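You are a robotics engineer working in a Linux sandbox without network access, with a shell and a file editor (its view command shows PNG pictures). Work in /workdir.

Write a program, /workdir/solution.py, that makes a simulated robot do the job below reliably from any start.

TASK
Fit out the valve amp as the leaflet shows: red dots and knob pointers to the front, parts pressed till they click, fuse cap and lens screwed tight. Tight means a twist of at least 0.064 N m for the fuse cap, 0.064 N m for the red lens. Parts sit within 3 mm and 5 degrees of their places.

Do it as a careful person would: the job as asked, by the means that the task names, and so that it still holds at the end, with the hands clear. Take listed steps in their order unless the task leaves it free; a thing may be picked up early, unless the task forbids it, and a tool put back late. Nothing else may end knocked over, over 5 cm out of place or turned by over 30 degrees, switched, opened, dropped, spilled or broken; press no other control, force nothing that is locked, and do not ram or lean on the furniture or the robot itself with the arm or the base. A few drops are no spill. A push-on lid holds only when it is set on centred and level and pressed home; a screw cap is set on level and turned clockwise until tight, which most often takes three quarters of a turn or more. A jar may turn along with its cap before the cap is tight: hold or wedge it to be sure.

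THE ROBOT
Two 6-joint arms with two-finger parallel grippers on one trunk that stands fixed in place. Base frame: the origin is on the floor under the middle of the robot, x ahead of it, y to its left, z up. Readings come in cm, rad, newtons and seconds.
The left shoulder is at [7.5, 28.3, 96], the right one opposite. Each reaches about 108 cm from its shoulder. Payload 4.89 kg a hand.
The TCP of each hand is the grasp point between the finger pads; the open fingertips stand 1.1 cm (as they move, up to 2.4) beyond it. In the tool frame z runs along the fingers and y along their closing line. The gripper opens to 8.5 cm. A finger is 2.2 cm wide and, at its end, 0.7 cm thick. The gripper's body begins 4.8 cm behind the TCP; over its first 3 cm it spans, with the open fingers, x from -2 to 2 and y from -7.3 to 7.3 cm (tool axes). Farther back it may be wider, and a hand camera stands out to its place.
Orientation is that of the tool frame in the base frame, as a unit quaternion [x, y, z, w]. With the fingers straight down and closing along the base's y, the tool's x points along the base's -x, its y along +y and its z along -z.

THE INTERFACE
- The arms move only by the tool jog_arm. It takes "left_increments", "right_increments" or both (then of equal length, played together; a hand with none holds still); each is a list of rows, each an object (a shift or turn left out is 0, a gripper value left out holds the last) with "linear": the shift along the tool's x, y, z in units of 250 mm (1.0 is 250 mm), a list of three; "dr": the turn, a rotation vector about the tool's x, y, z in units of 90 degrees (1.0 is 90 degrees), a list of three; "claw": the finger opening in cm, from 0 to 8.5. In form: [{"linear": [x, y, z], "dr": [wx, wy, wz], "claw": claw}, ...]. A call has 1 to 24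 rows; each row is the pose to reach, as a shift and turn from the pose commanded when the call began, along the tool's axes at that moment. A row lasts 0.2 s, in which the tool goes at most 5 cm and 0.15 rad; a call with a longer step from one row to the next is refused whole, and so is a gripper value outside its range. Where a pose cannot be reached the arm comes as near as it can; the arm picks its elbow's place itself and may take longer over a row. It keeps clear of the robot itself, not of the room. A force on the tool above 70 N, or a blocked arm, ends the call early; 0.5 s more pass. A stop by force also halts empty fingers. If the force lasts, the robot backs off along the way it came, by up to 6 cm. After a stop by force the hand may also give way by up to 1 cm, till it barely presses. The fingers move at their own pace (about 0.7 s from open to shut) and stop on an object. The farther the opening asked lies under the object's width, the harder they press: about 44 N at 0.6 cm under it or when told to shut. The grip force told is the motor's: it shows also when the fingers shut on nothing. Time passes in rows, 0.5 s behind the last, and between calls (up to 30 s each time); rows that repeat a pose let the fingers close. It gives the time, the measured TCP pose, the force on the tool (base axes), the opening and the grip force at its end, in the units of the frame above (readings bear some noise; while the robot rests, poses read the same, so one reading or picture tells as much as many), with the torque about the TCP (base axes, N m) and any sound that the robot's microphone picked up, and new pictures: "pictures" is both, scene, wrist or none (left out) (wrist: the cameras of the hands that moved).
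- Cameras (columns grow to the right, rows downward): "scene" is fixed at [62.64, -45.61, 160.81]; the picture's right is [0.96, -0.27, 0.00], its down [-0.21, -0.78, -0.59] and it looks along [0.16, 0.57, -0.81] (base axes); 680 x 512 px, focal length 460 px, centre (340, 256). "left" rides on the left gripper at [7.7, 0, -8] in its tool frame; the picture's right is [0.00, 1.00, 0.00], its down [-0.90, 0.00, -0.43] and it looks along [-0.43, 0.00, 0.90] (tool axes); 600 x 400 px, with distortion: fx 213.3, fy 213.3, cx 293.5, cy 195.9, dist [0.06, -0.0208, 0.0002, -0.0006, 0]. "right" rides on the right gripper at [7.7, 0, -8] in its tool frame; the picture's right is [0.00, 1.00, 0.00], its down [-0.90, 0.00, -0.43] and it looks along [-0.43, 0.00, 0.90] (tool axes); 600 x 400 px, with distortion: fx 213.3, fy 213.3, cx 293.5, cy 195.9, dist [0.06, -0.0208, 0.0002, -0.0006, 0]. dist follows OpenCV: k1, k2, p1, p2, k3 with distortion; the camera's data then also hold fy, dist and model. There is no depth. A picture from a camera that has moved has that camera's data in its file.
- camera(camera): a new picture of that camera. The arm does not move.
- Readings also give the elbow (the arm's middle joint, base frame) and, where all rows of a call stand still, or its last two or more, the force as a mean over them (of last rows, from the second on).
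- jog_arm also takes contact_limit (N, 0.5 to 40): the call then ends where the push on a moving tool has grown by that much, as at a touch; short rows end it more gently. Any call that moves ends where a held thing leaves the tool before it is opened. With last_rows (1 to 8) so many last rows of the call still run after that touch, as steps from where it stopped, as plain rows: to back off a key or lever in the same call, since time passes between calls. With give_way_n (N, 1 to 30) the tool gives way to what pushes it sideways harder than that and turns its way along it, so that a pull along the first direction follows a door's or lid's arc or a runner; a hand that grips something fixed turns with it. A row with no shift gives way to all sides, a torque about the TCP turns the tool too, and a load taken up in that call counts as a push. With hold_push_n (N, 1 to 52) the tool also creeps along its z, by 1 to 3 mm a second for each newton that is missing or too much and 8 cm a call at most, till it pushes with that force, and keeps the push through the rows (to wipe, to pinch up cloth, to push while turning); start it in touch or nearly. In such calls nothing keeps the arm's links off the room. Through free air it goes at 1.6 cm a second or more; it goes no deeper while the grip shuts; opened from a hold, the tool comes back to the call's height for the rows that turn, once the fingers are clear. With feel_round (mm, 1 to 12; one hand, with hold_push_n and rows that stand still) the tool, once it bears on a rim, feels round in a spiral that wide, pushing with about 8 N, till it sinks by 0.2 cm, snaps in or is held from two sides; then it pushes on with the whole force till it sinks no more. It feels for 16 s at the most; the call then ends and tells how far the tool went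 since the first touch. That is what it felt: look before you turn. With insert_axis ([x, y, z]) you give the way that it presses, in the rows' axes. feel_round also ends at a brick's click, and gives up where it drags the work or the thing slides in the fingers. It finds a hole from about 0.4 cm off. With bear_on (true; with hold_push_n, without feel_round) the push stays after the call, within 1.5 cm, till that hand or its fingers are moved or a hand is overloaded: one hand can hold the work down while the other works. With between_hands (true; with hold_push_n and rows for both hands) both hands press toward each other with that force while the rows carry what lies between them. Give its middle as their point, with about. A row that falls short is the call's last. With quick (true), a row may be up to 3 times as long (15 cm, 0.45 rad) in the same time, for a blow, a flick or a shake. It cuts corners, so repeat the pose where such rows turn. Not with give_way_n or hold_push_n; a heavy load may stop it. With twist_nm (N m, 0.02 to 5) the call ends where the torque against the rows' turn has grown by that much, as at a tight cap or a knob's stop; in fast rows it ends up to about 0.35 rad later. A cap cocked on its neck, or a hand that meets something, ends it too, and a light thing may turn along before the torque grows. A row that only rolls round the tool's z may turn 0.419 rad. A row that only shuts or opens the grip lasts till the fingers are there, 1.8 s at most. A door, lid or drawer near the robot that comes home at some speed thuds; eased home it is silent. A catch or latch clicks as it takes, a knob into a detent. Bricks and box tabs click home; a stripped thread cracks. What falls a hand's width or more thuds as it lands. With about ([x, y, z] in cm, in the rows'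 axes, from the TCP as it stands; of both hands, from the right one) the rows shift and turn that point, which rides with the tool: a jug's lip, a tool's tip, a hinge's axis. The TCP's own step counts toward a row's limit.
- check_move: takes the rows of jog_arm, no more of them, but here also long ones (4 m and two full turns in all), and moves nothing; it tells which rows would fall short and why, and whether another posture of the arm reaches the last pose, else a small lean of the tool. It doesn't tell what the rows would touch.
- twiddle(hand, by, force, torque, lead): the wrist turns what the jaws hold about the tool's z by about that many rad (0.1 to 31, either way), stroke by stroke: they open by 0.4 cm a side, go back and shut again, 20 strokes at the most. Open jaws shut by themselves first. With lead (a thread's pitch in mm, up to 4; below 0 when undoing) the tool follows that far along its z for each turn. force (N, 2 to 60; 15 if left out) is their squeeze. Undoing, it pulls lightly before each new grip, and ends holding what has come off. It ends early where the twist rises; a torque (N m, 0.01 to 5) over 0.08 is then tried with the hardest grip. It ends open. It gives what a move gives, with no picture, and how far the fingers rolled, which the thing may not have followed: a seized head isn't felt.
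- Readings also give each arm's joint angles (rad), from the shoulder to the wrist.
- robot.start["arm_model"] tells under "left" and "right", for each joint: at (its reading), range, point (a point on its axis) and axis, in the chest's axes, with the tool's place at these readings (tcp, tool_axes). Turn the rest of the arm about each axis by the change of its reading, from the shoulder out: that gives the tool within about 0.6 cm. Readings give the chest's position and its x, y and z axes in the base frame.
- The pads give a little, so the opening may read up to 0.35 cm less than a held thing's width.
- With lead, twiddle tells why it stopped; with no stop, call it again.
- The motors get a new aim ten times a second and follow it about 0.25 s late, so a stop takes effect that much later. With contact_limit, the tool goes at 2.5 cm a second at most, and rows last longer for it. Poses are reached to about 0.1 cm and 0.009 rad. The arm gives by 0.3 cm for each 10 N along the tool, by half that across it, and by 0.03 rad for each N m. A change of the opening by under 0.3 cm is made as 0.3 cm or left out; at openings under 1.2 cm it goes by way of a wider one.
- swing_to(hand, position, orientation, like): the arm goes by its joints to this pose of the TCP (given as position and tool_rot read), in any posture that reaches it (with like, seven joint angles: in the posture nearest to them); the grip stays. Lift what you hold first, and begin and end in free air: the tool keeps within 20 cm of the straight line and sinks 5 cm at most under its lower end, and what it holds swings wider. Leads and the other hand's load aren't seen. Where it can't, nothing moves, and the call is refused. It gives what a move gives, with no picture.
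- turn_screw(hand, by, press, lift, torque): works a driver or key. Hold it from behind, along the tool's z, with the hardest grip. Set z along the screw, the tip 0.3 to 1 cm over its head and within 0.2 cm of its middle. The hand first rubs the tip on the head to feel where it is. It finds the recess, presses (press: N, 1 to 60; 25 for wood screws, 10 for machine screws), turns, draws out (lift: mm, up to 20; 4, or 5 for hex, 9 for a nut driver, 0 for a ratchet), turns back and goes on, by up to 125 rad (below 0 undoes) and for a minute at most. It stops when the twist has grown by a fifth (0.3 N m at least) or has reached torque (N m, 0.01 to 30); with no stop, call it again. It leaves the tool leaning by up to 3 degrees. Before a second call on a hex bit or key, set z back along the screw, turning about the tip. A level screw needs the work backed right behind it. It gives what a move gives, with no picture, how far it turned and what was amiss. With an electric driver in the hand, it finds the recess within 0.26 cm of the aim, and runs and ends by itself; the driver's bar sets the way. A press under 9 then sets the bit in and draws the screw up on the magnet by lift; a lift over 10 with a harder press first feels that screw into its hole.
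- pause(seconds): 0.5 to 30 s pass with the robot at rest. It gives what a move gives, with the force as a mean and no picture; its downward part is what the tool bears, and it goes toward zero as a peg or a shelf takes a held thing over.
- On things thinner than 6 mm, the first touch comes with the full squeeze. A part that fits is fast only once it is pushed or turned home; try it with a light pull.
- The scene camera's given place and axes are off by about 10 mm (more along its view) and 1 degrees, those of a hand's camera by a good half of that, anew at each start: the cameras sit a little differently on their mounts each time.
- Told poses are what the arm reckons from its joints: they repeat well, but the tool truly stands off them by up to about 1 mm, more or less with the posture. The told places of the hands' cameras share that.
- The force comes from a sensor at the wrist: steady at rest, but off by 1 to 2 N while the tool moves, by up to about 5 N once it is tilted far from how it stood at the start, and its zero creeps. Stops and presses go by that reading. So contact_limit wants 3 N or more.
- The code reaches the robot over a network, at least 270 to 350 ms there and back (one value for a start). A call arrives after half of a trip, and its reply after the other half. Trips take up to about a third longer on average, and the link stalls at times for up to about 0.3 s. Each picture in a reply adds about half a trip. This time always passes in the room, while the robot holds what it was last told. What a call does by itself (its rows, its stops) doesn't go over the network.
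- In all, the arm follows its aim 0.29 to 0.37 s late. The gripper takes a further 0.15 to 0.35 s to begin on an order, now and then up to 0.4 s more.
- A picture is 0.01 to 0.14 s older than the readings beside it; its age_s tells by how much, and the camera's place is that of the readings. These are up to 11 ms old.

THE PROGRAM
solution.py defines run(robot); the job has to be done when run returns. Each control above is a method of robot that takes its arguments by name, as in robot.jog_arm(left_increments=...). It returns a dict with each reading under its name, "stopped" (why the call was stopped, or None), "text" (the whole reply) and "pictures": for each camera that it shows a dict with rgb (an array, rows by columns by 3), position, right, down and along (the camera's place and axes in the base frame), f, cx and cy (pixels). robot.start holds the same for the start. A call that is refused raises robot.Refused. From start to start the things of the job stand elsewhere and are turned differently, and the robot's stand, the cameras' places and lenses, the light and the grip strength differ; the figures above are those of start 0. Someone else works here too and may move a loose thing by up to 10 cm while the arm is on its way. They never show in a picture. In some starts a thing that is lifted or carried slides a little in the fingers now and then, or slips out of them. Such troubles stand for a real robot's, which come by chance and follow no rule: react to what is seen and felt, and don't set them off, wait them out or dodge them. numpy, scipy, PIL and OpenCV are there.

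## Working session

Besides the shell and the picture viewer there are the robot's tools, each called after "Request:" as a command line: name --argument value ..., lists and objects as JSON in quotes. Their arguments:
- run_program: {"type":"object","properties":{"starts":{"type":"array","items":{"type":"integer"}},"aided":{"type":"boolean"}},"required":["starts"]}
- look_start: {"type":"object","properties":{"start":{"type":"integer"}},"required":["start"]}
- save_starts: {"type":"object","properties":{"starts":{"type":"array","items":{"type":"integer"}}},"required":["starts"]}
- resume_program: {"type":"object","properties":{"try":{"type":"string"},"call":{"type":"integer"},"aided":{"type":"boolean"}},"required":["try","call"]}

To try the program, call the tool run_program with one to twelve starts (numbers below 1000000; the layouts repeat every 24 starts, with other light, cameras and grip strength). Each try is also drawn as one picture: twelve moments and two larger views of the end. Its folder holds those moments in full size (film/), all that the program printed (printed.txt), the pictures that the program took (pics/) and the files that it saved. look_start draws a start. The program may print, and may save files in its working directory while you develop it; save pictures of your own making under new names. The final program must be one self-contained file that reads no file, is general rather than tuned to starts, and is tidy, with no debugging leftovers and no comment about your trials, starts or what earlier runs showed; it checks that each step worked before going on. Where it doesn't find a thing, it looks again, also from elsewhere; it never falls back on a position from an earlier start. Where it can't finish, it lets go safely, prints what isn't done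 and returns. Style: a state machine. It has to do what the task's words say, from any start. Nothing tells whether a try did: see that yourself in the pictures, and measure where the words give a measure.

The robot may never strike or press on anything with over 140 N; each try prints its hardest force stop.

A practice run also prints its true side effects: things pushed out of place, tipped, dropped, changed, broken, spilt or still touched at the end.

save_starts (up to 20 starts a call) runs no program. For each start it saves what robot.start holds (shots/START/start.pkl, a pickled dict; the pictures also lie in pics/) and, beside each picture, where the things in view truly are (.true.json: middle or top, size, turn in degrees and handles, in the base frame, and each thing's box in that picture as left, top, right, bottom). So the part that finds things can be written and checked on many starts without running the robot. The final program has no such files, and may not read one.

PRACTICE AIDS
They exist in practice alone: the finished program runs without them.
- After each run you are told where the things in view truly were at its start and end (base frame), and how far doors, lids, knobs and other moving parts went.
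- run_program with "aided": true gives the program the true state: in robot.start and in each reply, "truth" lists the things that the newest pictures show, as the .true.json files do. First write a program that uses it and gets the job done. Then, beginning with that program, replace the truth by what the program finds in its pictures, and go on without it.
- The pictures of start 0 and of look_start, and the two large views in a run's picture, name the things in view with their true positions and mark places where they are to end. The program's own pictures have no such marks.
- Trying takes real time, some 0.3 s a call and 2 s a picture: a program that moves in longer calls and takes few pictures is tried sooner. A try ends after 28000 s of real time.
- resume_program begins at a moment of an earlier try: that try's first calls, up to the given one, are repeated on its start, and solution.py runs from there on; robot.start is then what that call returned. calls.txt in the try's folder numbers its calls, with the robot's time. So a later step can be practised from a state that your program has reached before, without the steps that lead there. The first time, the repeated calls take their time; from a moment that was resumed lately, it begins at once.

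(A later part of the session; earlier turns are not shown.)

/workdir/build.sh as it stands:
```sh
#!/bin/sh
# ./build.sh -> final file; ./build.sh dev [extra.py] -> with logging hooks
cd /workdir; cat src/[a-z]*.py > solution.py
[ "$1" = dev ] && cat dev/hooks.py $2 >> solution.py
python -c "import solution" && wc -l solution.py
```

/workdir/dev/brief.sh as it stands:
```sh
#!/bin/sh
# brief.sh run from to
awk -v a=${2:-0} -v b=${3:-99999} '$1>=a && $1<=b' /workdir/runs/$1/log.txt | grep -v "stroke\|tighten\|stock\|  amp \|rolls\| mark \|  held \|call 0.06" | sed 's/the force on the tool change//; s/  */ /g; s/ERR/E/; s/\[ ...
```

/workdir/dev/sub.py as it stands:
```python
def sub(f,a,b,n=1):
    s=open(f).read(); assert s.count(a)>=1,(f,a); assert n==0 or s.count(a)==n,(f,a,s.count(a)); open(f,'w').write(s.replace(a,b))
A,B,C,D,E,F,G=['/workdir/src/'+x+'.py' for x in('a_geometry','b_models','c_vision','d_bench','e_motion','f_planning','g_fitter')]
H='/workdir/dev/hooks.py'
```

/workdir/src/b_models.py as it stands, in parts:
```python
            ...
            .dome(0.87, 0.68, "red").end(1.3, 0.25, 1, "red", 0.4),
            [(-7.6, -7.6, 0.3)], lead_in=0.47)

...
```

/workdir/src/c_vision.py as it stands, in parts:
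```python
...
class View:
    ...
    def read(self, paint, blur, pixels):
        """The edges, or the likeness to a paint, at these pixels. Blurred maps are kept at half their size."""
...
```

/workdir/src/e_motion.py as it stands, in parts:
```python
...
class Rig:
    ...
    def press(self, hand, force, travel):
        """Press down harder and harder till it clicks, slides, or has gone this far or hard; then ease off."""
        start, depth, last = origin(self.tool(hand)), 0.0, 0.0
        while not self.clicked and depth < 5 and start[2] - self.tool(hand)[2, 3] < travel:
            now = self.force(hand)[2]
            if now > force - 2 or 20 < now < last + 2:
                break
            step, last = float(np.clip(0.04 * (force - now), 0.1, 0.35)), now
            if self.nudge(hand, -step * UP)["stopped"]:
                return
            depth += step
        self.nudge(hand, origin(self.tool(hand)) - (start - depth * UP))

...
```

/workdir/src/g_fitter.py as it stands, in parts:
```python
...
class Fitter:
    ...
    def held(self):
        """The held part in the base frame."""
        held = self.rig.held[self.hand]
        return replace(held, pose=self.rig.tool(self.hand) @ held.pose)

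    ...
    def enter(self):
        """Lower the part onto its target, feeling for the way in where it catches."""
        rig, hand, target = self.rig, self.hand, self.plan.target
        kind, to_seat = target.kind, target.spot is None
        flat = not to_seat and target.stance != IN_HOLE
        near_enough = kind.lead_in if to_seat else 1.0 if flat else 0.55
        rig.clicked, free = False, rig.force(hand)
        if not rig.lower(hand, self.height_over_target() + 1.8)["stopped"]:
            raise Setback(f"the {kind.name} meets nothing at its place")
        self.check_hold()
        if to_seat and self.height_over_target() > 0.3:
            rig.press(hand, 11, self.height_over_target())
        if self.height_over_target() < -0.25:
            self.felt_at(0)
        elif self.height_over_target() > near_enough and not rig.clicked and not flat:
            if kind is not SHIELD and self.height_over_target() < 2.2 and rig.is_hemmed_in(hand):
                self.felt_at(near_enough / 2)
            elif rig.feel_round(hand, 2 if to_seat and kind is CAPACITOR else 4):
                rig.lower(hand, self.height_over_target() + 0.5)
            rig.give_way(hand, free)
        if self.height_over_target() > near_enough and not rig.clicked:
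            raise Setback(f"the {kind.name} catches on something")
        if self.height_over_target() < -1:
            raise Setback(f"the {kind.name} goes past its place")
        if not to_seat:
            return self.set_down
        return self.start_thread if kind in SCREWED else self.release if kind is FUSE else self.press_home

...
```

View /workdir/runs/030_start152/film.png

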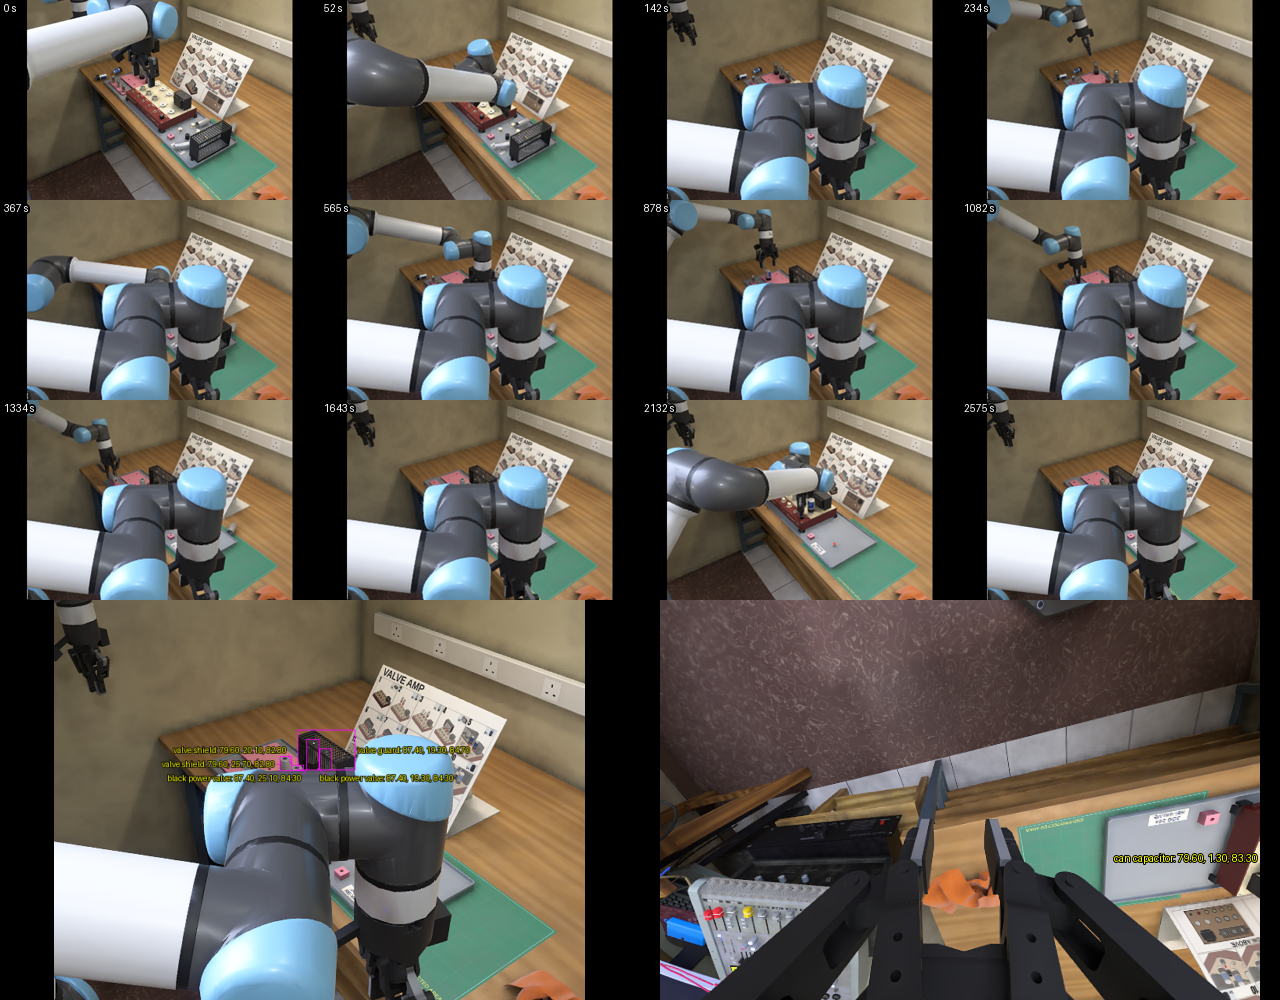

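```bash
cd /workdir && export W=170; dev/brief.sh 030_start148 1020 1230; echo ----; dev/brief.sh 030_start152 560 700; echo ----; dev/brief.sh 030_start152 2210 2400
```

```text
1058 call 4.5 F [-0.6 0.4 0.5] M-0.010 gap 2.81 over1.38 
1058 ## enter: the shield catches on something
1074 call 4.5 F [0.2 0.3 -0.1] M0.000 gap 2.81 over1.33 
1074 ## enter: the shield catches on something
1092 call 4.5 F [-0.6 0.4 -1.2] M0.000 gap 2.81 over1.14 
1092 ## enter: the shield catches on something
1110 call 4.5 F [-1. 0.3 1.1] M0.020 gap 2.81 over0.98 
1128 exam r 3 shield [10.4 -25.1 88.6 1. -0. 0.4] m0.43 
1128 plan 15.3 right tilt90 lean15 tip2.9 w 2.9 -> [9. -34. 270. 1. 0. 0.]
1168 call 4.5 F [-1.1 0.3 0.4] M0.000 gap 2.76 over-0.04 
1188 exam r 3 shield [9.1 -33.9 269.9 1. -0.1 1. ] m0.54 
1188 plan 10.4 right tilt45 lean46 tip3.6 w 2.9 -> None
1230 call 4.5 F [-0.2 -0.2 2.7] M0.030 gap 2.83 over1.29 
----
 563 call 8 2 F [-1.8 4.3 7.2] M0.030 gap 3.2 over0.47 None ch: [0.07, 0.0, -0.35]
 577 press 3@0.47 14@0.47 18@0.44 22@0.26 23@-0.04 9@-0.05 
 577 FELT 0.4736623228316432 
 591 call 4.5 F [-0.1 0.6 1.9] M0.020 gap 0.0 
 605 press 8@89.72 14@89.72 19@89.71 26@89.68 31@89.63 33@89.35 3@89.37 
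 617 ## press_on_top: the capacitor does not click home
 635 call 4.5 F [1.9 2. -0.4] M-0.020 gap 3.2 over0.80 
 643 hemmed -0@1.04 2@1.07 1@1.04 4@0.99 False
 647 call 8 4 F [0.5 1.8 2.4] M0.020 gap 3.2 over-0.01 it sank and bears again, or h: [0.03, 0.09, -0.82]
 648 call 4.5 F [0.7 1.4 2.1] M0.030 gap 3.2 over-0.01 
 663 exam l 2 capacitor [-0. 31.7 180. 3. 0. 0. ] m0.37 
 682 plan 1.6 left tilt0 lean0 tip3.4 w 3.2 -> None
----
2233 call 4.5 F [-0.4 -0.6 -0.7] M0.030 gap 1.76 over0.43 
2239 press 4@0.42 10@0.42 0@0.52 
2248 hemmed 1@0.69 1@0.77 1@0.75 0@0.51 False
2254 call 8 4 F [-0.1 0.6 0.8] M0.030 gap 1.76 over0.49 it sank and bears again, or : [-0.06, -0.09, 0.01]
2256 call 4.5 F [-0.6 0. 1.3] M0.030 gap 1.76 over0.48 
2256 ## enter: the lens catches on something
2274 call 4.5 F [0.1 -0.2 1.4] M0.040 gap 1.76 over0.15 
2288 exam r 2 lens [1.5 -35.9 180. 0. 0.1 0. ] m0.45 
2288 plan 3.9 right tilt0 lean0 tip0.1 w 1.8 -> None
2324 call 4.5 F [-0.5 0.2 1.5] M0.040 gap 1.76 over0.40 
2330 press 7@0.40 10@0.39 1@0.39 
```

```bash
cd /workdir && export W=170; dev/brief.sh 030_start148 980 1060; dev/brief.sh 030_start148 1228 1300; echo ----; dev/brief.sh 030_start152 520 565; dev/brief.sh 030_start152 682 790; echo ----; dev/brief.sh 030_start160 840 1000; grep -h "##" runs/030_*/log.txt | grep -v fitted
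```

```text
 983 call 4.5 F [-0.9 0.3 1.4] M-0.020 gap 0.0 
 996 press 5@88.41 12@88.38 17@88.36 21@88.35 27@88.33 31@88.23 3@88.28 click
 998 ## shield fitted
1016 exam r 3 shield [6.9 -25.8 92.3 1. -0. -0. ] m0.45 
1016 plan 14.0 right tilt90 lean0 tip1.1 w 2.9 -> [9. -34. 270. 1. 0. 0.]
1058 call 4.5 F [-0.6 0.4 0.5] M-0.010 gap 2.81 over1.38 
1058 ## enter: the shield catches on something
1230 call 4.5 F [-0.2 -0.2 2.7] M0.030 gap 2.83 over1.29 
1235 press 7@1.28 10@1.27 2@1.28 
1240 call 8 4 F [0.2 -1.3 3.6] M0.040 gap 2.83 over0.13 it sank and bears again, or h: [0.15, 0.08, -1.15]
1242 call 4.5 F [0. -0.4 3.5] M0.010 gap 2.83 over0.13 
1249 press 8@0.09 13@0.06 16@-0.01 1@-0.02 click
1253 ## shield fitted
1272 exam r 3 shield [18.7 -26. 332.1 1. -0. 0.3] m0.54 
1272 plan 14.6 right tilt90 lean15 tip1.1 w 2.9 -> [9. -34. 270. 1. 0. 0.]
----
 529 call 4.5 F [1.1 1.1 0.9] M0.010 gap 3.2 over0.77 
 537 press 6@0.79 8@0.74 10@0.73 1@0.82 
 545 hemmed 0@1.00 1@0.94 2@0.97 2@0.86 False
 563 call 8 2 F [-1.8 4.3 7.2] M0.030 gap 3.2 over0.47 None ch: [0.07, 0.0, -0.35]
 682 plan 1.6 left tilt0 lean0 tip3.4 w 3.2 -> None
 715 call 4.5 F [0.8 0.7 0.8] M0.000 gap 3.2 over0.89 
 724 press 8@0.85 8@0.83 10@0.80 2@0.85 
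 732 hemmed 1@1.02 0@1.00 2@0.98 3@0.91 False
 749 call 8 2 F [0.7 -2.5 8.8] M0.020 gap 3.2 over0.60 None ch: [0.0, 0.03, -0.29]
 763 press 2@0.59 14@0.59 19@0.52 23@0.40 23@0.03 9@0.03 
 763 FELT 0.593506681532773 
 778 call 4.5 F [-0.2 0.8 2.2] M0.030 gap 0.0 
----
 851 press 2@0.43 18@0.43 25@0.36 23@-0.07 8@-0.08 click
 856 ## capacitor fitted
 867 exam r 2 small valve [-8. 22.5 180. 3. -0. 0. ] m0.31 
 867 plan 1.3 right tilt0 lean0 tip1.9 w 2.1 -> None
 906 call 4.5 F [0.7 0.3 0.8] M0.000 gap 2.0 over0.04 
 920 exam r 2 small valve [-8. 34.5 180. 3. -0. 0. ] m0.29 
 946 plan 1.7 right tilt0 lean0 tip1.9 w 2.1 -> None
 983 call 4.5 F [-0.4 1.1 1.3] M0.000 gap 2.03 over0.03 
 993 press 9@0.02 16@0.01 21@-0.10 3@-0.10 click
 998 ## small valve fitted
 172 ## the power valve has slid in the fingers
 225 ## the power valve has slid in the fingers
 350 ## the cage has slid in the fingers
1058 ## enter: the shield catches on something
1074 ## enter: the shield catches on something
1092 ## enter: the shield catches on something
 617 ## press_on_top: the capacitor does not click home
2256 ## enter: the lens catches on something
 896 ## the shield is no longer where it was
 708 ## the capacitor has slid in the fingers
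 890 ## line_up: the mark on the small valve does not show at its place
```

```bash
cd /workdir && cat dev/ds.py; for r in runs/029_* runs/030_*; do [ -f $r/log.txt ] && awk '/fuse cap fitted/{f=1} f&&/call 4.5|press|call 8/' $r/log.txt | sed 's/  */ /g' | cut -c1-70 | tr '\n' '|' | sed 's/call 4.5 F \[[^]]*\] M[-0-9.]* gap//g' | cut -c1-200; echo; done
```

```text
import glob,pickle,sys,time,re
for f in sorted(glob.glob('/workdir/src/[a-g]*.py')): exec(compile(open(f).read(),f,'exec'))
def load(path):
    D=pickle.load(open(path,'rb')); cams={h:Camera(e) for h,e in D['errors'].items()}; V=[]
    for d in D['data']:
        v=View(d['picture'],cams[d['name']],[s.moved(d['tools'][h]) for h in SIDE for s in gripper_solids(d['gaps'][h])]); v.d=d; V.append(v)
    return D['amp'],V
def sheet(ims,cols,out='v/a.png'):
    H=max(i.shape[0] for i in ims);W=max(i.shape[1] for i in ims)
    ims=[np.pad(i,((0,H-i.shape[0]),(0,W-i.shape[1]),(0,0))) for i in ims]
    while len(ims)%cols: ims.append(np.zeros_like(ims[0]))
    cv2.imwrite(out,np.vstack([np.hstack(ims[i:i+cols]) for i in range(0,len(ims),cols)])[:,:,::-1])
SETS=[f'/workdir/runs/012_start{s}/survey.pkl' for s in (25,7,8,10,12,13,14,40,41,18,20,22)]
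def oldview(n,R='runs/005_start0/'):
    d=pickle.load(open(R+n+'.pkl','rb')); c=pickle.load(open('dev/cal0.pkl','rb'))[0]['L' if d['hand']=='left' else 'R']
    v=View(d,Camera(c)); v.d=d; return v
def rect(v,T,w,z0,z1,res=.025,r=0):
    a=axis_of(T,'z'); F=aimed(origin(T),a,v.eye-origin(T))
    U,Z=np.meshgrid(np.arange(-w,w,res),np.arange(z1,z0,-res))
    X=np.sqrt(np.maximum(r*r-U*U,0))
    return sample(v.rgb,v.project(place(F,vectors(X,U,Z).reshape(-1,3)).reshape(U.shape+(3,))),cv2.INTER_CUBIC)
def ticks(im,w,z0,z1,res=.025):
    im=np.ascontiguousarray((255*(im/255.)**.7).astype(np.uint8))
    for z in np.arange(np.ceil(z0),z1,.5):
        r=int(round((z1-z)/res)); im[r:r+1,:6]=(255,255,0); im[r:r+1,::10]=(255,255,0)
        if z%1==0: cv2.putText(im,str(int(z)),(7,r+4),0,.35,(255,255,0))
    for a in np.arange(-2,2.1,.5):
        c=int(round((a+w)/res)); 
        if 0<=c<im.shape[1]: im[::10,c]=(0,255,255)
    return im
KINDS={'black power valve':POWER_VALVE,'brown rectifier valve':RECTIFIER,'can capacitor':CAPACITOR,'small valve':SMALL_VALVE,'valve shield':SHIELD,'cream knob':KNOB,'mains fuse':FUSE,'fuse cap':FUSE_CAP,'red lens':LENS}
def statics(amp): return [s.moved(amp) for s in AMP_SOLIDS+TRAY_SOLIDS]
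def loadg(f):
    amp,V=load(f)
    for h in SIDE:
        W=[v for v in V[:19] if v.d['name']==h]; W[0].camera.grey=tray_grey(W,amp,statics(amp))
    return amp,V
def truths(V):
    T={}
    for v in V:
        for t in v.d['truth'] or []: T.setdefault((t['name'],tuple(t['centre'])),t)
    return list(T.values())
def draw(im,v,kind,pose,col=(0,255,0),M=None):
    p,s,f,pa=kind.samples(pose[None],v.eye); e=(pa=='edge')&f[0]
    a=v.project(p[0,e]-.3*s[0,e]); b=v.project(p[0,e]+.3*s[0,e])
    if M is not None: a=a@M[:,:2].T+M[:,2]; b=b@M[:,:2].T+M[:,2]
    for x,y in zip(a,b): cv2.line(im,tuple((x*8).astype(int)),tuple((y*8).astype(int)),col,1,cv2.LINE_AA,3)
def zoom(v,p,r,n=190,parts=(),text=''):
    c=v.project(np.array([p],float))[0]; k=213*r/length(p-v.eye); z=n/2/k
    M=np.array([[-z,0,n/2+z*c[0]],[0,-z,n/2+z*c[1]]]); im=cv2.warpAffine(v.rgb,M,(n,n),flags=cv2.INTER_CUBIC)
    for q in parts: draw(im,v,q.kind,q.pose,M=M)
    cv2.putText(im,text,(2,12),0,.42,(255,255,0)); return im
KINDS['cage']=KINDS['valve guard']=CAGE
def scene(f):
    amp,V=loadg(f); l,o=pickle.load(open('/workdir/dev/gt.pkl','rb'))[f]; b=Bench(); b.amp=amp; b.leaflet=Solid(*l)
    b.loose=[Part(KINDS[n],P,spot_of(KINDS[n],inverse(amp)@P,t),m) for n,P,m,t,c in o if m>.25]
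    for p,x in zip(b.loose,[x for x in o if x[2]>.25]): p.true=x[4]
    return b,V

def spot_of(kind,P,t):
    c=place(P,[kind.height/2*UP])[0]; st=LYING if t>20 else IN_HOLE if any(length(c[:2]-h[:2])<.6 for h in np.reshape(kind.holes,(-1,3))) else UPRIGHT
    s=np.array([c[0],c[1],heading(axis_of(P,'z' if t>20 else 'x')),st,0,0]); Q=resting(kind,[s])[0]
    s[4]=c[2]-place(Q,[kind.height/2*UP])[0,2]; s[5]=angle(axis_of(P,'z'),UP)-angle(axis_of(Q,'z'),UP); return s
KN={k.name:k for k in ORDER}; TN={v:k for k,v in KINDS.items()}
def loadrun(d):
    D=pickle.load(open(f'/workdir/runs/{d}/shots.pkl','rb')); cams={h:Camera(e,D['greys'][h]) for h,e in D['errors'].items()}; V=[]
    for x in D['data']:
        p=dict(x['picture']); p['rgb']=cv2.imdecode(p['rgb'],1)
        v=View(p,cams[x['name']],[s.moved(x['tools'][h]) for h in SIDE for s in gripper_solids(x['gaps'][h])],x['tools'].get(x['name'])); v.d=x; V.append(v)
    S=[v for v in V if v.d['name']!='scene'][:16]
    for h in SIDE:
        W=[v for v in S if v.d['name']==h]
        if W: cams[h].grey=tray_grey(W,D['amp'],statics(D['amp']))
    return D,V
def heldof(v):
    n,P=v.d['held']; return Part(KN[n],v.d['tools'][v.d['name']]@P)
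def tnear(v,p):
    T=[t for t in v.d['truth'] or [] if t['name']==TN[p.kind]]
    return min(T,key=lambda t:length(p.middle-t['centre'])) if T else None
def benchof(D,v):
    b=Bench(); b.amp=v.d['amp']; b.leaflet=D['leaflet'] and Solid(*D['leaflet']); b.loose=[Part(KN[n],P,s) for n,P,s in v.d['loose']]; b.fitted=[Part(KN[n],P) for n,P in v.d['fitted']]; return b
np.set_printoptions(precision=2,suppress=True,linewidth=200)
2092  1.75 over0.40 the force on |2098 press 6@0.40 10@0.39 0@0.39 |

2489  1.76 over0.43 the force on |2495 press 3@0.43 9@0.43 -0@0.61 |2509 call 8 4 F [0.3 0.8 0.6] M-0.010 gap 1.76 over0.39 it sank and be|2511  1.76 over0.39 the force on t|

2054  1.76 over0.37 the force on|2060 press 5@0.37 11@0.36 -1@0.36 |

1714  1.76 over0.47 the force on the|1720 press 6@0.46 10@0.46 0@0.46 |


1733  1.77 over0.33 the force on |1739 press 6@0.33 10@0.33 -0@0.33 |

2113  1.77 over0.39 the force on |2119 press 5@0.38 11@0.38 0@0.38 |



2027  1.77 over0.43 the force on |2032 press 5@0.43 10@0.43 -1@0.43 |

1903  1.76 over0.42 the force on th|1908 press 7@0.42 11@0.42 1@0.42 |

2066  1.75 over0.36 the force o|2071 press 2@0.36 10@0.35 -1@0.47 |2086 call 8 4 F [0.6 0.9 0.2] M-0.080 gap 1.75 over0.37 it sank and be|2087  1.75 over0.37 the force on|

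1952  1.77 over0.42 the force on |1957 press 6@0.42 10@0.42 0@0.42 |

1841  1.76 over0.37 the force on th|1848 press 5@0.38 11@0.37 -0@0.37 |

2233  1.76 over0.43 the force on|2239 press 4@0.42 10@0.42 0@0.52 |2254 call 8 4 F [-0.1 0.6 0.8] M0.030 gap 1.76 over0.49 it sank and be|2256  1.76 over0.48 the force on th|2274  1.76 over0.15 the fo

1887  1.77 over0.39 the force on |1893 press 6@0.39 10@0.39 0@0.39 |

1923  1.76 over0.38 the force on |1929 press 6@0.37 11@0.37 0@0.37 |

1739  1.75 over0.33 the force on|1745 press 6@0.33 10@0.32 -0@0.33 |

2070  1.76 over0.47 the force on t|2076 press 7@0.46 11@0.46 1@0.45 |

2201  1.79 over0.39 the force on t|2208 press 8@0.38 14@0.38 -0@0.39 |
```

```bash
cd /workdir && for r in runs/029_* runs/030_*; do [ -f $r/log.txt ] && awk '/## fuse fitted/{f=1} /fuse cap fitted/{f=0} f&&/call 4.5|press|call 8/' $r/log.txt | sed 's/  */ /g' | cut -c1-70 | tr '\n' '|' | sed 's/call 4.5 F \[[^]]*\] M[-0-9.]* gap//g; s/the force[^|]*//g' | cut -c1-160; echo; done | grep .; grep -h "tighten" runs/030_*/log.txt | grep release | cut -c1-150; grep -h -B3 "press_on_top:" runs/02*/log.txt | grep "press " | cut -c1-150
```

```text
1830  1.88 over0.14 |
2212  1.88 over0.21 |
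1827  1.84 over0.14 |
1500  1.84 over0.34 |1508 press 1@0.14 8@0.13 10@0.13 1@0.14 |
1481  1.89 over0.24 |
1859  1.87 over0.20 |
1715  1.87 over0.17 |
1567  1.89 over-0.02 |1627  1.89 over0.14 |1676  1.89 over0.21 |
1769  1.88 over0.46 |1778 press 6@0.47 6@0.15 8@0.13 11@0.12 0@0.12 |
1710  1.89 over0.26 |
1611  1.89 over0.24 |
2006  1.87 over0.21 |
1634  1.84 over0.19 |
1607  1.84 over0.15 |
1511  1.86 over0.21 |
1779  1.88 over0.27 |
1960  1.79 over0.11 |
1900   tighten -0.015 -0.015 -0.015 -0.015 0.080 0.080 0.070 0.210 release turned1088 
2176   tighten -0.015 -0.015 -0.020 -0.020 0.055 0.070 0.085 0.075 0.085 0.085 0.095 0.105 release turned1071 
1796   tighten 0.010 0.015 0.020 0.020 0.035 0.045 0.045 0.045 0.080 0.125 0.150 0.130 0.160 0.160 release turned1089 
2125   tighten 0.015 0.010 0.010 0.015 0.070 0.095 0.090 0.105 0.120 release turned1096 
2183   tighten 0.020 0.020 0.025 0.025 0.110 0.130 0.135 0.115 0.120 0.110 0.110 0.130 release turned1082 
2565   tighten 0.040 0.040 0.040 0.040 0.160 release turned1094 
1838   tighten 0.020 0.015 0.010 0.010 0.125 release turned1084 
2083   tighten 0.035 0.030 0.025 0.025 0.105 0.110 0.125 0.125 0.130 0.135 0.130 0.145 release turned1085 
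1871   tighten 0.030 0.030 0.030 0.035 0.135 0.130 0.160 0.140 0.090 0.075 0.115 release turned1116 
2157   tighten 0.015 0.015 0.015 0.015 0.130 0.160 release turned1088 
1692   tighten -0.010 -0.005 -0.005 -0.010 0.095 0.100 0.105 0.090 0.105 0.095 0.180 release turned1165 
1966   tighten -0.020 -0.015 -0.015 -0.015 0.085 release turned1091 
2017   tighten -0.020 -0.015 -0.010 -0.010 0.055 0.065 0.065 0.070 0.085 0.095 0.115 0.110 release turned1079 
2307   tighten -0.025 -0.025 -0.020 -0.020 0.025 0.050 0.045 0.185 0.190 release turned1090 
2148   tighten -0.020 -0.020 -0.015 -0.010 0.060 0.075 0.085 0.075 0.090 0.095 0.090 0.120 release turned1117 
2401   tighten -0.020 -0.020 -0.020 -0.020 0.080 0.085 0.105 0.090 0.090 0.105 release turned1076 
1212    press 4@87.15 11@87.15 15@86.97 20@86.83 24@86.73 30@86.64 35@86.52 38@86.35 44@86.25 48@86.14 -1@86.25 
 513    press 14@0.45 18@0.39 22@0.26 25@0.16 28@-0.02 22@-0.67 8@-0.67 
 548    press 8@89.69 13@89.68 18@89.68 26@89.67 31@89.66 39@89.68 45@89.68 52@89.67 55@89.67 57@89.67 1@89.74 
 478    press 6@92.91 13@92.90 18@92.89 24@92.89 30@92.88 35@92.87 42@92.87 47@92.87 54@92.87 58@92.87 2@92.93 
```

```bash
cd /workdir && python - <<'E'
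exec(open('dev/sub.py').read())
sub(E,'''        """Press down harder and harder till it clicks, slides, or has gone this far or hard; then ease off."""
''','''        """Press harder and harder till it clicks, the fingers slide, or it has gone this far or hard; then ease off."""
''')
sub(E,"if now > force - 2 or 20 < now < last + 2:","if now > force - 2 or (self.held[hand] and 20 < now < last + 2):")
sub(B,"lead_in=0.47)","lead_in=0.52)")
sub(G,"""        near_enough = kind.lead_in if to_seat else 1.0 if flat else 0.55
""","""        near_enough = kind.lead_in if to_seat else min(1 + 0.3 * self.setbacks, 2.2) if flat else 0.55
""")
E
awk 'length>120 {print FILENAME": "FNR": "length": "$0}' src/*.py; ./build.sh dev
```

```text
2431 solution.py
```

Request:
run_program --starts '[145,155,158,159,162,163,164,165]'

```text
start 145: the program ran to its end; ended at 2415 s after 1192 calls; force stops 0; side effects: none; picture: runs/031_start145/film.png
truly, at the start (base frame, cm): mains fuse middle [73.0, -7.5, 76.1], turned -90.0 degrees; black power valve middle [88.5, 48.5, 79.2], turned -65.0 degrees; black power valve middle [88.5, 42.0, 79.2], turned -120.0 degrees; brown rectifier valve middle [88.5, 35.5, 79.2], turned -75.0 degrees; can capacitor middle [77.3, 58.9, 75.6], turned 161.0 degrees; can capacitor middle [75.0, 43.5, 77.0], turned -104.0 degrees; small valve middle [73.5, 48.0, 77.5], turned -70.0 degrees; valve shield middle [90.0, -8.3, 75.9], turned -56.0 degrees; small valve middle [69.7, 41.0, 76.4], turned -73.0 degrees; valve shield middle [97.7, -16.8, 75.4], turned 61.0 degrees; small valve middle [73.5, 36.0, 77.5], turned -60.0 degrees; valve shield middle [95.9, -7.8, 75.4], turned 95.0 degrees; cream knob middle [84.3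, -6.5, 75.3], turned -60.0 degrees; cream knob middle [84.3, -11.9, 75.3], turned -130.0 degrees; cream knob middle [84.3, -17.3, 75.3], turned -105.0 degrees; cream knob middle [78.8, -6.5, 75.3], turned -40.0 degrees
truly, at the end (base frame, cm): black power valve middle [87.4, 19.3, 84.3], turned -91.0 degrees; black power valve middle [87.4, 25.1, 84.3], turned -90.0 degrees; brown rectifier valve middle [87.3, 13.5, 84.3], turned -92.0 degrees; can capacitor middle [79.5, 1.3, 83.3], turned -90.0 degrees; can capacitor middle [79.5, 7.7, 83.3], turned -90.0 degrees; valve shield middle [79.6, 25.7, 82.8], turned 180.0 degrees; valve shield middle [79.6, 14.5, 82.8], turned -60.0 degrees; valve shield middle [79.6, 20.1, 82.8], turned -165.0 degrees; cream knob middle [73.9, 11.0, 80.8], turned -89.0 degrees; cream knob middle [74.0, 16.0, 80.8], turned -90.0 degrees; cream knob middle [74.0, 26.0, 80.8], turned -89.0 degrees; cream knob middle [74.0, 21.0, 80.8], turned -92.0 degrees; fuse cap middle [73.9, 0.5, 82.2], turned 78.0 degrees; red lens middle [73.9, 5.9, 80.8], turned 66.0 degrees; valve guard middle [87.4, 19.3, 84.7], turned -90.0 degrees
932 line_up: the mark on the small valve does not show at its place
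1168 pick: the shield does not show at its place
1188 the shield is no longer where it was
END notes 3 fitted 19 t 2414.4 cpu156 MB 497

start 155: the program ran to its end; ended at 1490 s after 644 calls; force stops 0; side effects: none; picture: runs/031_start155/film.png
truly, at the start (base frame, cm): mains fuse middle [68.0, -2.5, 76.1], turned -90.0 degrees; black power valve middle [83.5, 53.5, 79.2], turned -65.0 degrees; black power valve middle [83.5, 47.0, 79.2], turned -120.0 degrees; brown rectifier valve middle [83.5, 40.5, 79.2], turned -75.0 degrees; can capacitor middle [77.9, 66.8, 75.6], turned 124.0 degrees; can capacitor middle [73.6, 60.8, 75.7], turned -162.0 degrees; small valve middle [68.5, 53.0, 77.5], turned -70.0 degrees; valve shield middle [86.5, -10.3, 75.9], turned -19.0 degrees; small valve middle [68.5, 47.0, 77.5], turned -115.0 degrees; valve shield middle [91.0, -2.8, 75.4], turned -90.0 degrees; small valve middle [68.5, 41.0, 77.5], turned -60.0 degrees; valve shield middle [92.7, -16.8, 75.4], turned 24.0 degrees; cream knob middle [79.3, -1.5, 75.3], turned -60.0 degrees; cream knob middle [79.3, -6.9, 75.3], turned -130.0 degrees; cream knob middle [79.3, -12.3, 75.3], turned -105.0 degrees; cream knob middle [73.8, -1.5, 75.3], turned -40.0 degrees
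truly, at the end (base frame, cm): mains fuse middle [68.0, -2.5, 76.1], turned -90.0 degrees; black power valve middle [83.5, 53.5, 79.2], turned -65.0 degrees; black power valve middle [84.4, 47.1, 80.2], turned -38.0 degrees; brown rectifier valve middle [83.5, 40.5, 79.2], turned -75.0 degrees; can capacitor middle [77.9, 66.8, 75.6], turned 124.0 degrees; can capacitor middle [73.6, 60.8, 75.7], turned -161.0 degrees; small valve middle [68.5, 53.0, 77.5], turned -70.0 degrees; valve shield middle [86.6, -10.4, 75.9], turned -17.0 degrees; small valve middle [68.5, 47.0, 77.5], turned -115.0 degrees; valve shield middle [91.0, -2.8, 75.4], turned -90.0 degrees; small valve middle [68.5, 41.0, 77.5], turned -60.0 degrees; valve shield middle [92.7, -16.8, 75.4], turned 24.0 degrees; cream knob middle [79.3, -1.5, 75.3], turned -60.0 degrees; cream knob middle [79.3, -6.9, 75.3], turned -130.0 degrees; cream knob middle [79.3, -12.3, 75.3], turned -105.0 degrees; cream knob middle [73.8, -1.5, 75.3], turned -40.0 degrees
973 enter: the power valve catches on something
1014 enter: the power valve catches on something
1053 enter: the power valve catches on something
1092 enter: the power valve catches on something
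1131 enter: the power valve catches on something
1168 enter: the power valve catches on something
END notes 15 fitted 0 t 1489.5 cpu214 MB 385

start 158: the program ran to its end; ended at 2247 s after 1105 calls; force stops 0; side effects: none; picture: runs/031_start158/film.png
truly, at the start (base frame, cm): mains fuse middle [73.0, -12.5, 76.1], turned -90.0 degrees; black power valve middle [88.5, 43.5, 79.2], turned -65.0 degrees; black power valve middle [88.5, 37.0, 79.2], turned -120.0 degrees; brown rectifier valve middle [88.5, 30.5, 79.2], turned -75.0 degrees; can capacitor middle [77.2, 43.8, 76.1], turned 2.0 degrees; can capacitor middle [84.9, 52.8, 75.6], turned 175.0 degrees; small valve middle [73.5, 43.0, 77.5], turned -70.0 degrees; valve shield middle [90.8, -13.1, 75.9], turned -31.0 degrees; small valve middle [73.5, 37.0, 77.5], turned -115.0 degrees; valve shield middle [73.3, -21.8, 75.9], turned -31.0 degrees; small valve middle [73.5, 31.0, 77.5], turned -60.0 degrees; valve shield middle [96.1, -17.4, 75.4], turned -12.0 degrees; cream knob middle [84.3, -11.5, 75.3], turned -60.0 degrees; cream knob middle [84.3, -16.9, 75.3], turned -130.0 degrees; cream knob middle [84.3, -22.3, 75.3], turned -105.0 degrees; cream knob middle [78.8, -11.5, 75.3], turned -40.0 degrees
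truly, at the end (base frame, cm): black power valve middle [87.4, 20.1, 84.3], turned -90.0 degrees; black power valve middle [87.4, 14.3, 84.3], turned -91.0 degrees; brown rectifier valve middle [87.4, 8.5, 84.3], turned -89.0 degrees; can capacitor middle [79.5, -3.7, 83.3], turned -89.0 degrees; can capacitor middle [79.5, 2.7, 83.3], turned -89.0 degrees; small valve middle [79.6, 15.1, 82.6], turned -89.0 degrees; valve shield middle [79.6, 15.1, 82.8], turned -175.0 degrees; small valve middle [79.6, 9.5, 82.6], turned -89.0 degrees; valve shield middle [79.6, 20.7, 82.8], turned 165.0 degrees; valve shield middle [79.6, 9.5, 82.8], turned -92.0 degrees; cream knob middle [73.9, 6.0, 80.8], turned -91.0 degrees; cream knob middle [74.0, 11.0, 80.8], turned -90.0 degrees; cream knob middle [74.0, 21.0, 80.8], turned -92.0 degrees; cream knob middle [74.0, 16.0, 80.8], turned -90.0 degrees; fuse cap middle [73.9, -4.5, 82.2], turned 31.0 degrees; red lens middle [73.9, 0.9, 80.8], turned 52.0 degrees
END notes 0 fitted 19 t 2246.5 cpu144 MB 413

start 159: the program ran to its end; ended at 1953 s after 957 calls; force stops 0; side effects: none; picture: runs/031_start159/film.png
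truly, at the start (base frame, cm): mains fuse middle [68.0, -12.5, 76.1], turned -90.0 degrees; black power valve middle [83.5, 43.5, 79.2], turned -65.0 degrees; black power valve middle [83.5, 37.0, 79.2], turned -120.0 degrees; brown rectifier valve middle [83.5, 30.5, 79.2], turned -75.0 degrees; can capacitor middle [66.9, 51.9, 75.6], turned 168.0 degrees; can capacitor middle [76.5, 33.5, 78.2], turned -55.0 degrees; small valve middle [68.5, 43.0, 77.5], turned -70.0 degrees; valve shield middle [85.3, -11.5, 77.4], turned -90.0 degrees; small valve middle [68.5, 37.0, 77.5], turned -115.0 degrees; valve shield middle [93.3, -31.0, 75.4], turned 60.0 degrees; small valve middle [68.5, 31.0, 77.5], turned -60.0 degrees; valve shield middle [92.4, -15.5, 75.4], turned -84.0 degrees; cream knob middle [79.3, -11.5, 75.3], turned -60.0 degrees; cream knob middle [79.3, -16.9, 75.3], turned -130.0 degrees; cream knob middle [79.3, -22.3, 75.3], turned -105.0 degrees; cream knob middle [73.8, -11.5, 75.3], turned -40.0 degrees
truly, at the end (base frame, cm): black power valve middle [82.3, 20.1, 84.3], turned -90.0 degrees; black power valve middle [82.3, 14.3, 84.3], turned -90.0 degrees; brown rectifier valve middle [82.3, 8.5, 84.3], turned -90.0 degrees; can capacitor middle [74.5, -3.7, 83.3], turned -90.0 degrees; can capacitor middle [74.5, 2.7, 83.3], turned -89.0 degrees; small valve middle [74.5, 9.5, 82.6], turned -89.0 degrees; valve shield middle [74.5, 20.7, 82.8], turned -90.0 degrees; valve shield middle [74.5, 15.1, 82.8], turned -166.0 degrees; small valve middle [74.5, 15.1, 82.6], turned -89.0 degrees; valve shield middle [74.5, 9.5, 82.8], turned -115.0 degrees; cream knob middle [68.9, 6.0, 80.8], turned -91.0 degrees; cream knob middle [68.9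, 16.0, 80.8], turned -91.0 degrees; cream knob middle [69.0, 21.0, 80.8], turned -91.0 degrees; cream knob middle [68.9, 11.0, 80.8], turned -89.0 degrees; fuse cap middle [68.9, -4.5, 82.2], turned 18.0 degrees; red lens middle [68.9, 0.9, 80.8], turned 35.0 degrees
466 pick: the capacitor does not show at its place
482 the capacitor is no longer where it was
END notes 2 fitted 19 t 1952.6 cpu131 MB 447

start 162: the program ran to its end; ended at 2131 s after 1022 calls; force stops 0; side effects: none; picture: runs/031_start162/film.png
truly, at the start (base frame, cm): mains fuse middle [68.0, -12.5, 76.1], turned -90.0 degrees; black power valve middle [83.5, 43.5, 79.2], turned -65.0 degrees; black power valve middle [83.5, 37.0, 79.2], turned -120.0 degrees; brown rectifier valve middle [83.5, 30.5, 79.2], turned -75.0 degrees; can capacitor middle [75.9, 53.2, 75.6], turned 162.0 degrees; can capacitor middle [64.7, 53.0, 75.6], turned 172.0 degrees; small valve middle [68.5, 43.0, 77.5], turned -70.0 degrees; valve shield middle [84.0, -17.7, 75.9], turned -154.0 degrees; small valve middle [68.5, 37.0, 77.5], turned -115.0 degrees; valve shield middle [90.8, -19.2, 75.4], turned -4.0 degrees; small valve middle [68.5, 31.0, 77.5], turned -60.0 degrees; valve shield middle [66.3, -21.3, 75.9], turned 116.0 degrees; cream knob middle [79.3, -11.5, 75.3], turned -60.0 degrees; cream knob middle [79.3, -16.9, 75.3], turned -130.0 degrees; cream knob middle [79.3, -22.3, 75.3], turned -105.0 degrees; cream knob middle [73.8, -11.5, 75.3], turned -40.0 degrees
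truly, at the end (base frame, cm): mains fuse middle [68.9, -4.5, 81.3], turned -75.0 degrees; black power valve middle [82.3, 20.1, 84.3], turned -90.0 degrees; black power valve middle [82.3, 14.3, 84.3], turned -89.0 degrees; brown rectifier valve middle [82.3, 8.5, 84.3], turned -90.0 degrees; can capacitor middle [74.5, 2.7, 83.3], turned -90.0 degrees; can capacitor middle [74.5, -3.7, 83.3], turned -90.0 degrees; small valve middle [74.5, 9.5, 82.6], turned -89.0 degrees; valve shield middle [74.5, 20.7, 82.8], turned -167.0 degrees; small valve middle [74.5, 15.1, 82.6], turned -89.0 degrees; valve shield middle [74.5, 9.5, 82.8], turned -45.0 degrees; small valve middle [74.5, 20.7, 82.6], turned -90.0 degrees; valve shield middle [74.5, 15.1, 82.8], turned -177.0 degrees; cream knob middle [68.9, 6.0, 80.8], turned -89.0 degrees; cream knob middle [68.9, 16.0, 80.8], turned -88.0 degrees; cream knob middle [68.9, 21.0, 80.8], turned -89.0 degrees; cream knob middle [68.9, 11.0, 80.8], turned -87.0 degrees
1107 pick: the shield does not show at its place
1122 the shield is no longer where it was
END notes 2 fitted 19 t 2130.9 cpu136 MB 405

start 163: the program ran to its end; ended at 2121 s after 1044 calls; force stops 0; side effects: none; picture: runs/031_start163/film.png
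truly, at the start (base frame, cm): mains fuse middle [78.0, -7.5, 76.1], turned -90.0 degrees; black power valve middle [93.5, 48.5, 79.2], turned -65.0 degrees; black power valve middle [93.5, 42.0, 79.2], turned -120.0 degrees; brown rectifier valve middle [93.5, 35.5, 79.2], turned -75.0 degrees; can capacitor middle [91.8, 56.3, 75.6], turned 166.0 degrees; can capacitor middle [83.7, 57.6, 75.6], turned -94.0 degrees; small valve middle [78.5, 48.0, 77.5], turned -70.0 degrees; valve shield middle [78.5, -14.0, 75.9], turned -104.0 degrees; small valve middle [78.5, 42.0, 77.5], turned -115.0 degrees; valve shield middle [95.3, -11.9, 77.4], turned -90.0 degrees; small valve middle [78.5, 36.0, 77.5], turned -60.0 degrees; valve shield middle [94.0, -16.7, 75.9], turned 131.0 degrees; cream knob middle [89.3, -6.5, 75.3], turned -60.0 degrees; cream knob middle [89.3, -11.9, 75.3], turned -130.0 degrees; cream knob middle [89.3, -17.3, 75.3], turned -105.0 degrees; cream knob middle [83.8, -6.5, 75.3], turned -40.0 degrees
truly, at the end (base frame, cm): black power valve middle [92.3, 19.2, 84.3], turned -90.0 degrees; black power valve middle [92.3, 25.0, 84.3], turned -91.0 degrees; brown rectifier valve middle [92.3, 13.4, 84.3], turned -91.0 degrees; can capacitor middle [84.5, 1.3, 83.3], turned -90.0 degrees; can capacitor middle [84.5, 7.7, 83.3], turned -91.0 degrees; valve shield middle [84.5, 25.7, 82.8], turned -135.0 degrees; valve shield middle [84.5, 20.1, 82.8], turned -75.0 degrees; valve shield middle [84.5, 14.5, 82.8], turned -139.0 degrees; cream knob middle [78.9, 11.0, 80.8], turned -91.0 degrees; cream knob middle [78.9, 16.0, 80.8], turned -90.0 degrees; cream knob middle [78.9, 21.0, 80.8], turned -90.0 degrees; cream knob middle [78.9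, 26.0, 80.8], turned -90.0 degrees; fuse cap middle [78.9, 0.5, 82.2], turned 46.0 degrees; red lens middle [78.9, 5.9, 80.8], turned 38.0 degrees; valve guard middle [92.3, 19.2, 84.7], turned -90.0 degrees
505 the capacitor has slid in the fingers
END notes 1 fitted 19 t 2120.8 cpu121 MB 431

start 164: the program ran to its end; ended at 2305 s after 1132 calls; force stops 0; side effects: none; picture: runs/031_start164/film.png
truly, at the start (base frame, cm): mains fuse middle [68.0, -12.5, 76.1], turned -90.0 degrees; black power valve middle [83.5, 43.5, 79.2], turned -65.0 degrees; black power valve middle [83.5, 37.0, 79.2], turned -120.0 degrees; brown rectifier valve middle [83.5, 30.5, 79.2], turned -75.0 degrees; can capacitor middle [61.7, 33.2, 75.6], turned 78.0 degrees; can capacitor middle [73.4, 53.7, 75.6], turned 33.0 degrees; small valve middle [68.5, 43.0, 77.5], turned -70.0 degrees; valve shield middle [94.5, -15.2, 75.4], turned 52.0 degrees; small valve middle [68.5, 37.0, 77.5], turned -115.0 degrees; valve shield middle [68.4, -16.1, 75.9], turned 172.0 degrees; small valve middle [68.5, 31.0, 77.5], turned -60.0 degrees; valve shield middle [93.6, -24.7, 75.4], turned -35.0 degrees; cream knob middle [80.7, -11.9, 75.3], turned 56.0 degrees; cream knob middle [79.3, -16.9, 75.3], turned -130.0 degrees; cream knob middle [79.3, -22.3, 75.3], turned -105.0 degrees; cream knob middle [73.8, -11.5, 75.3], turned -40.0 degrees
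truly, at the end (base frame, cm): black power valve middle [82.3, 20.1, 84.3], turned -91.0 degrees; black power valve middle [82.3, 14.3, 84.3], turned -91.0 degrees; brown rectifier valve middle [82.3, 8.5, 84.3], turned -91.0 degrees; can capacitor middle [74.5, -3.7, 83.3], turned -91.0 degrees; can capacitor middle [74.5, 2.7, 83.3], turned -91.0 degrees; small valve middle [74.5, 15.1, 82.6], turned -92.0 degrees; valve shield middle [74.5, 9.5, 82.8], turned 165.0 degrees; small valve middle [74.5, 9.5, 82.6], turned -92.0 degrees; valve shield middle [74.5, 15.1, 82.8], turned -167.0 degrees; small valve middle [74.5, 20.7, 82.6], turned -92.0 degrees; valve shield middle [74.5, 20.7, 82.8], turned -105.0 degrees; cream knob middle [68.9, 6.0, 80.8], turned -88.0 degrees; cream knob middle [68.9, 16.0, 80.8], turned -88.0 degrees; cream knob middle [68.9, 21.0, 80.8], turned -89.0 degrees; cream knob middle [68.9, 11.0, 80.8], turned -90.0 degrees; fuse cap middle [68.9, -4.5, 82.2], turned 31.0 degrees
END notes 0 fitted 19 t 2304.6 cpu152 MB 407

start 165: the program ran to its end; ended at 2248 s after 1111 calls; force stops 0; side effects: none; picture: runs/031_start165/film.png
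truly, at the start (base frame, cm): mains fuse middle [73.0, -2.5, 76.1], turned -90.0 degrees; black power valve middle [88.5, 53.5, 79.2], turned -65.0 degrees; black power valve middle [88.5, 47.0, 79.2], turned -120.0 degrees; brown rectifier valve middle [88.5, 40.5, 79.2], turned -75.0 degrees; can capacitor middle [81.0, 57.0, 78.1], turned 141.0 degrees; can capacitor middle [80.9, 63.5, 75.6], turned -36.0 degrees; small valve middle [73.5, 53.0, 77.5], turned -70.0 degrees; valve shield middle [98.2, -15.1, 75.4], turned 54.0 degrees; small valve middle [73.5, 47.0, 77.5], turned -115.0 degrees; valve shield middle [95.9, -2.5, 75.4], turned -90.0 degrees; small valve middle [73.5, 41.0, 77.5], turned -60.0 degrees; valve shield middle [90.3, -12.3, 77.4], turned -90.0 degrees; cream knob middle [84.3, -1.5, 75.3], turned -60.0 degrees; cream knob middle [84.3, -6.9, 75.3], turned -130.0 degrees; cream knob middle [84.3, -12.3, 75.3], turned -105.0 degrees; cream knob middle [78.8, -1.5, 75.3], turned -40.0 degrees
truly, at the end (base frame, cm): mains fuse middle [73.9, 5.4, 81.3], turned -78.0 degrees; black power valve middle [87.4, 24.3, 84.3], turned -91.0 degrees; black power valve middle [87.4, 30.1, 84.3], turned -90.0 degrees; brown rectifier valve middle [87.4, 18.5, 84.3], turned -90.0 degrees; can capacitor middle [79.5, 12.7, 83.4], turned -90.0 degrees; can capacitor middle [79.5, 6.3, 83.3], turned -90.0 degrees; valve shield middle [79.6, 25.1, 82.8], turned -160.0 degrees; valve shield middle [79.6, 19.5, 82.8], turned 165.0 degrees; valve shield middle [79.6, 30.7, 82.8], turned -59.0 degrees; cream knob middle [74.0, 16.0, 80.8], turned -90.0 degrees; cream knob middle [74.0, 21.0, 80.8], turned -90.0 degrees; cream knob middle [74.0, 31.0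, 80.8], turned -91.0 degrees; cream knob middle [74.0, 26.0, 80.8], turned -91.0 degrees; fuse cap middle [73.9, 5.5, 82.2], turned -162.0 degrees; red lens middle [73.9, 10.9, 80.8], turned 0.0 degrees; valve guard middle [87.4, 24.3, 84.7], turned -90.0 degrees
END notes 0 fitted 19 t 2248.3 cpu134 MB 407
```

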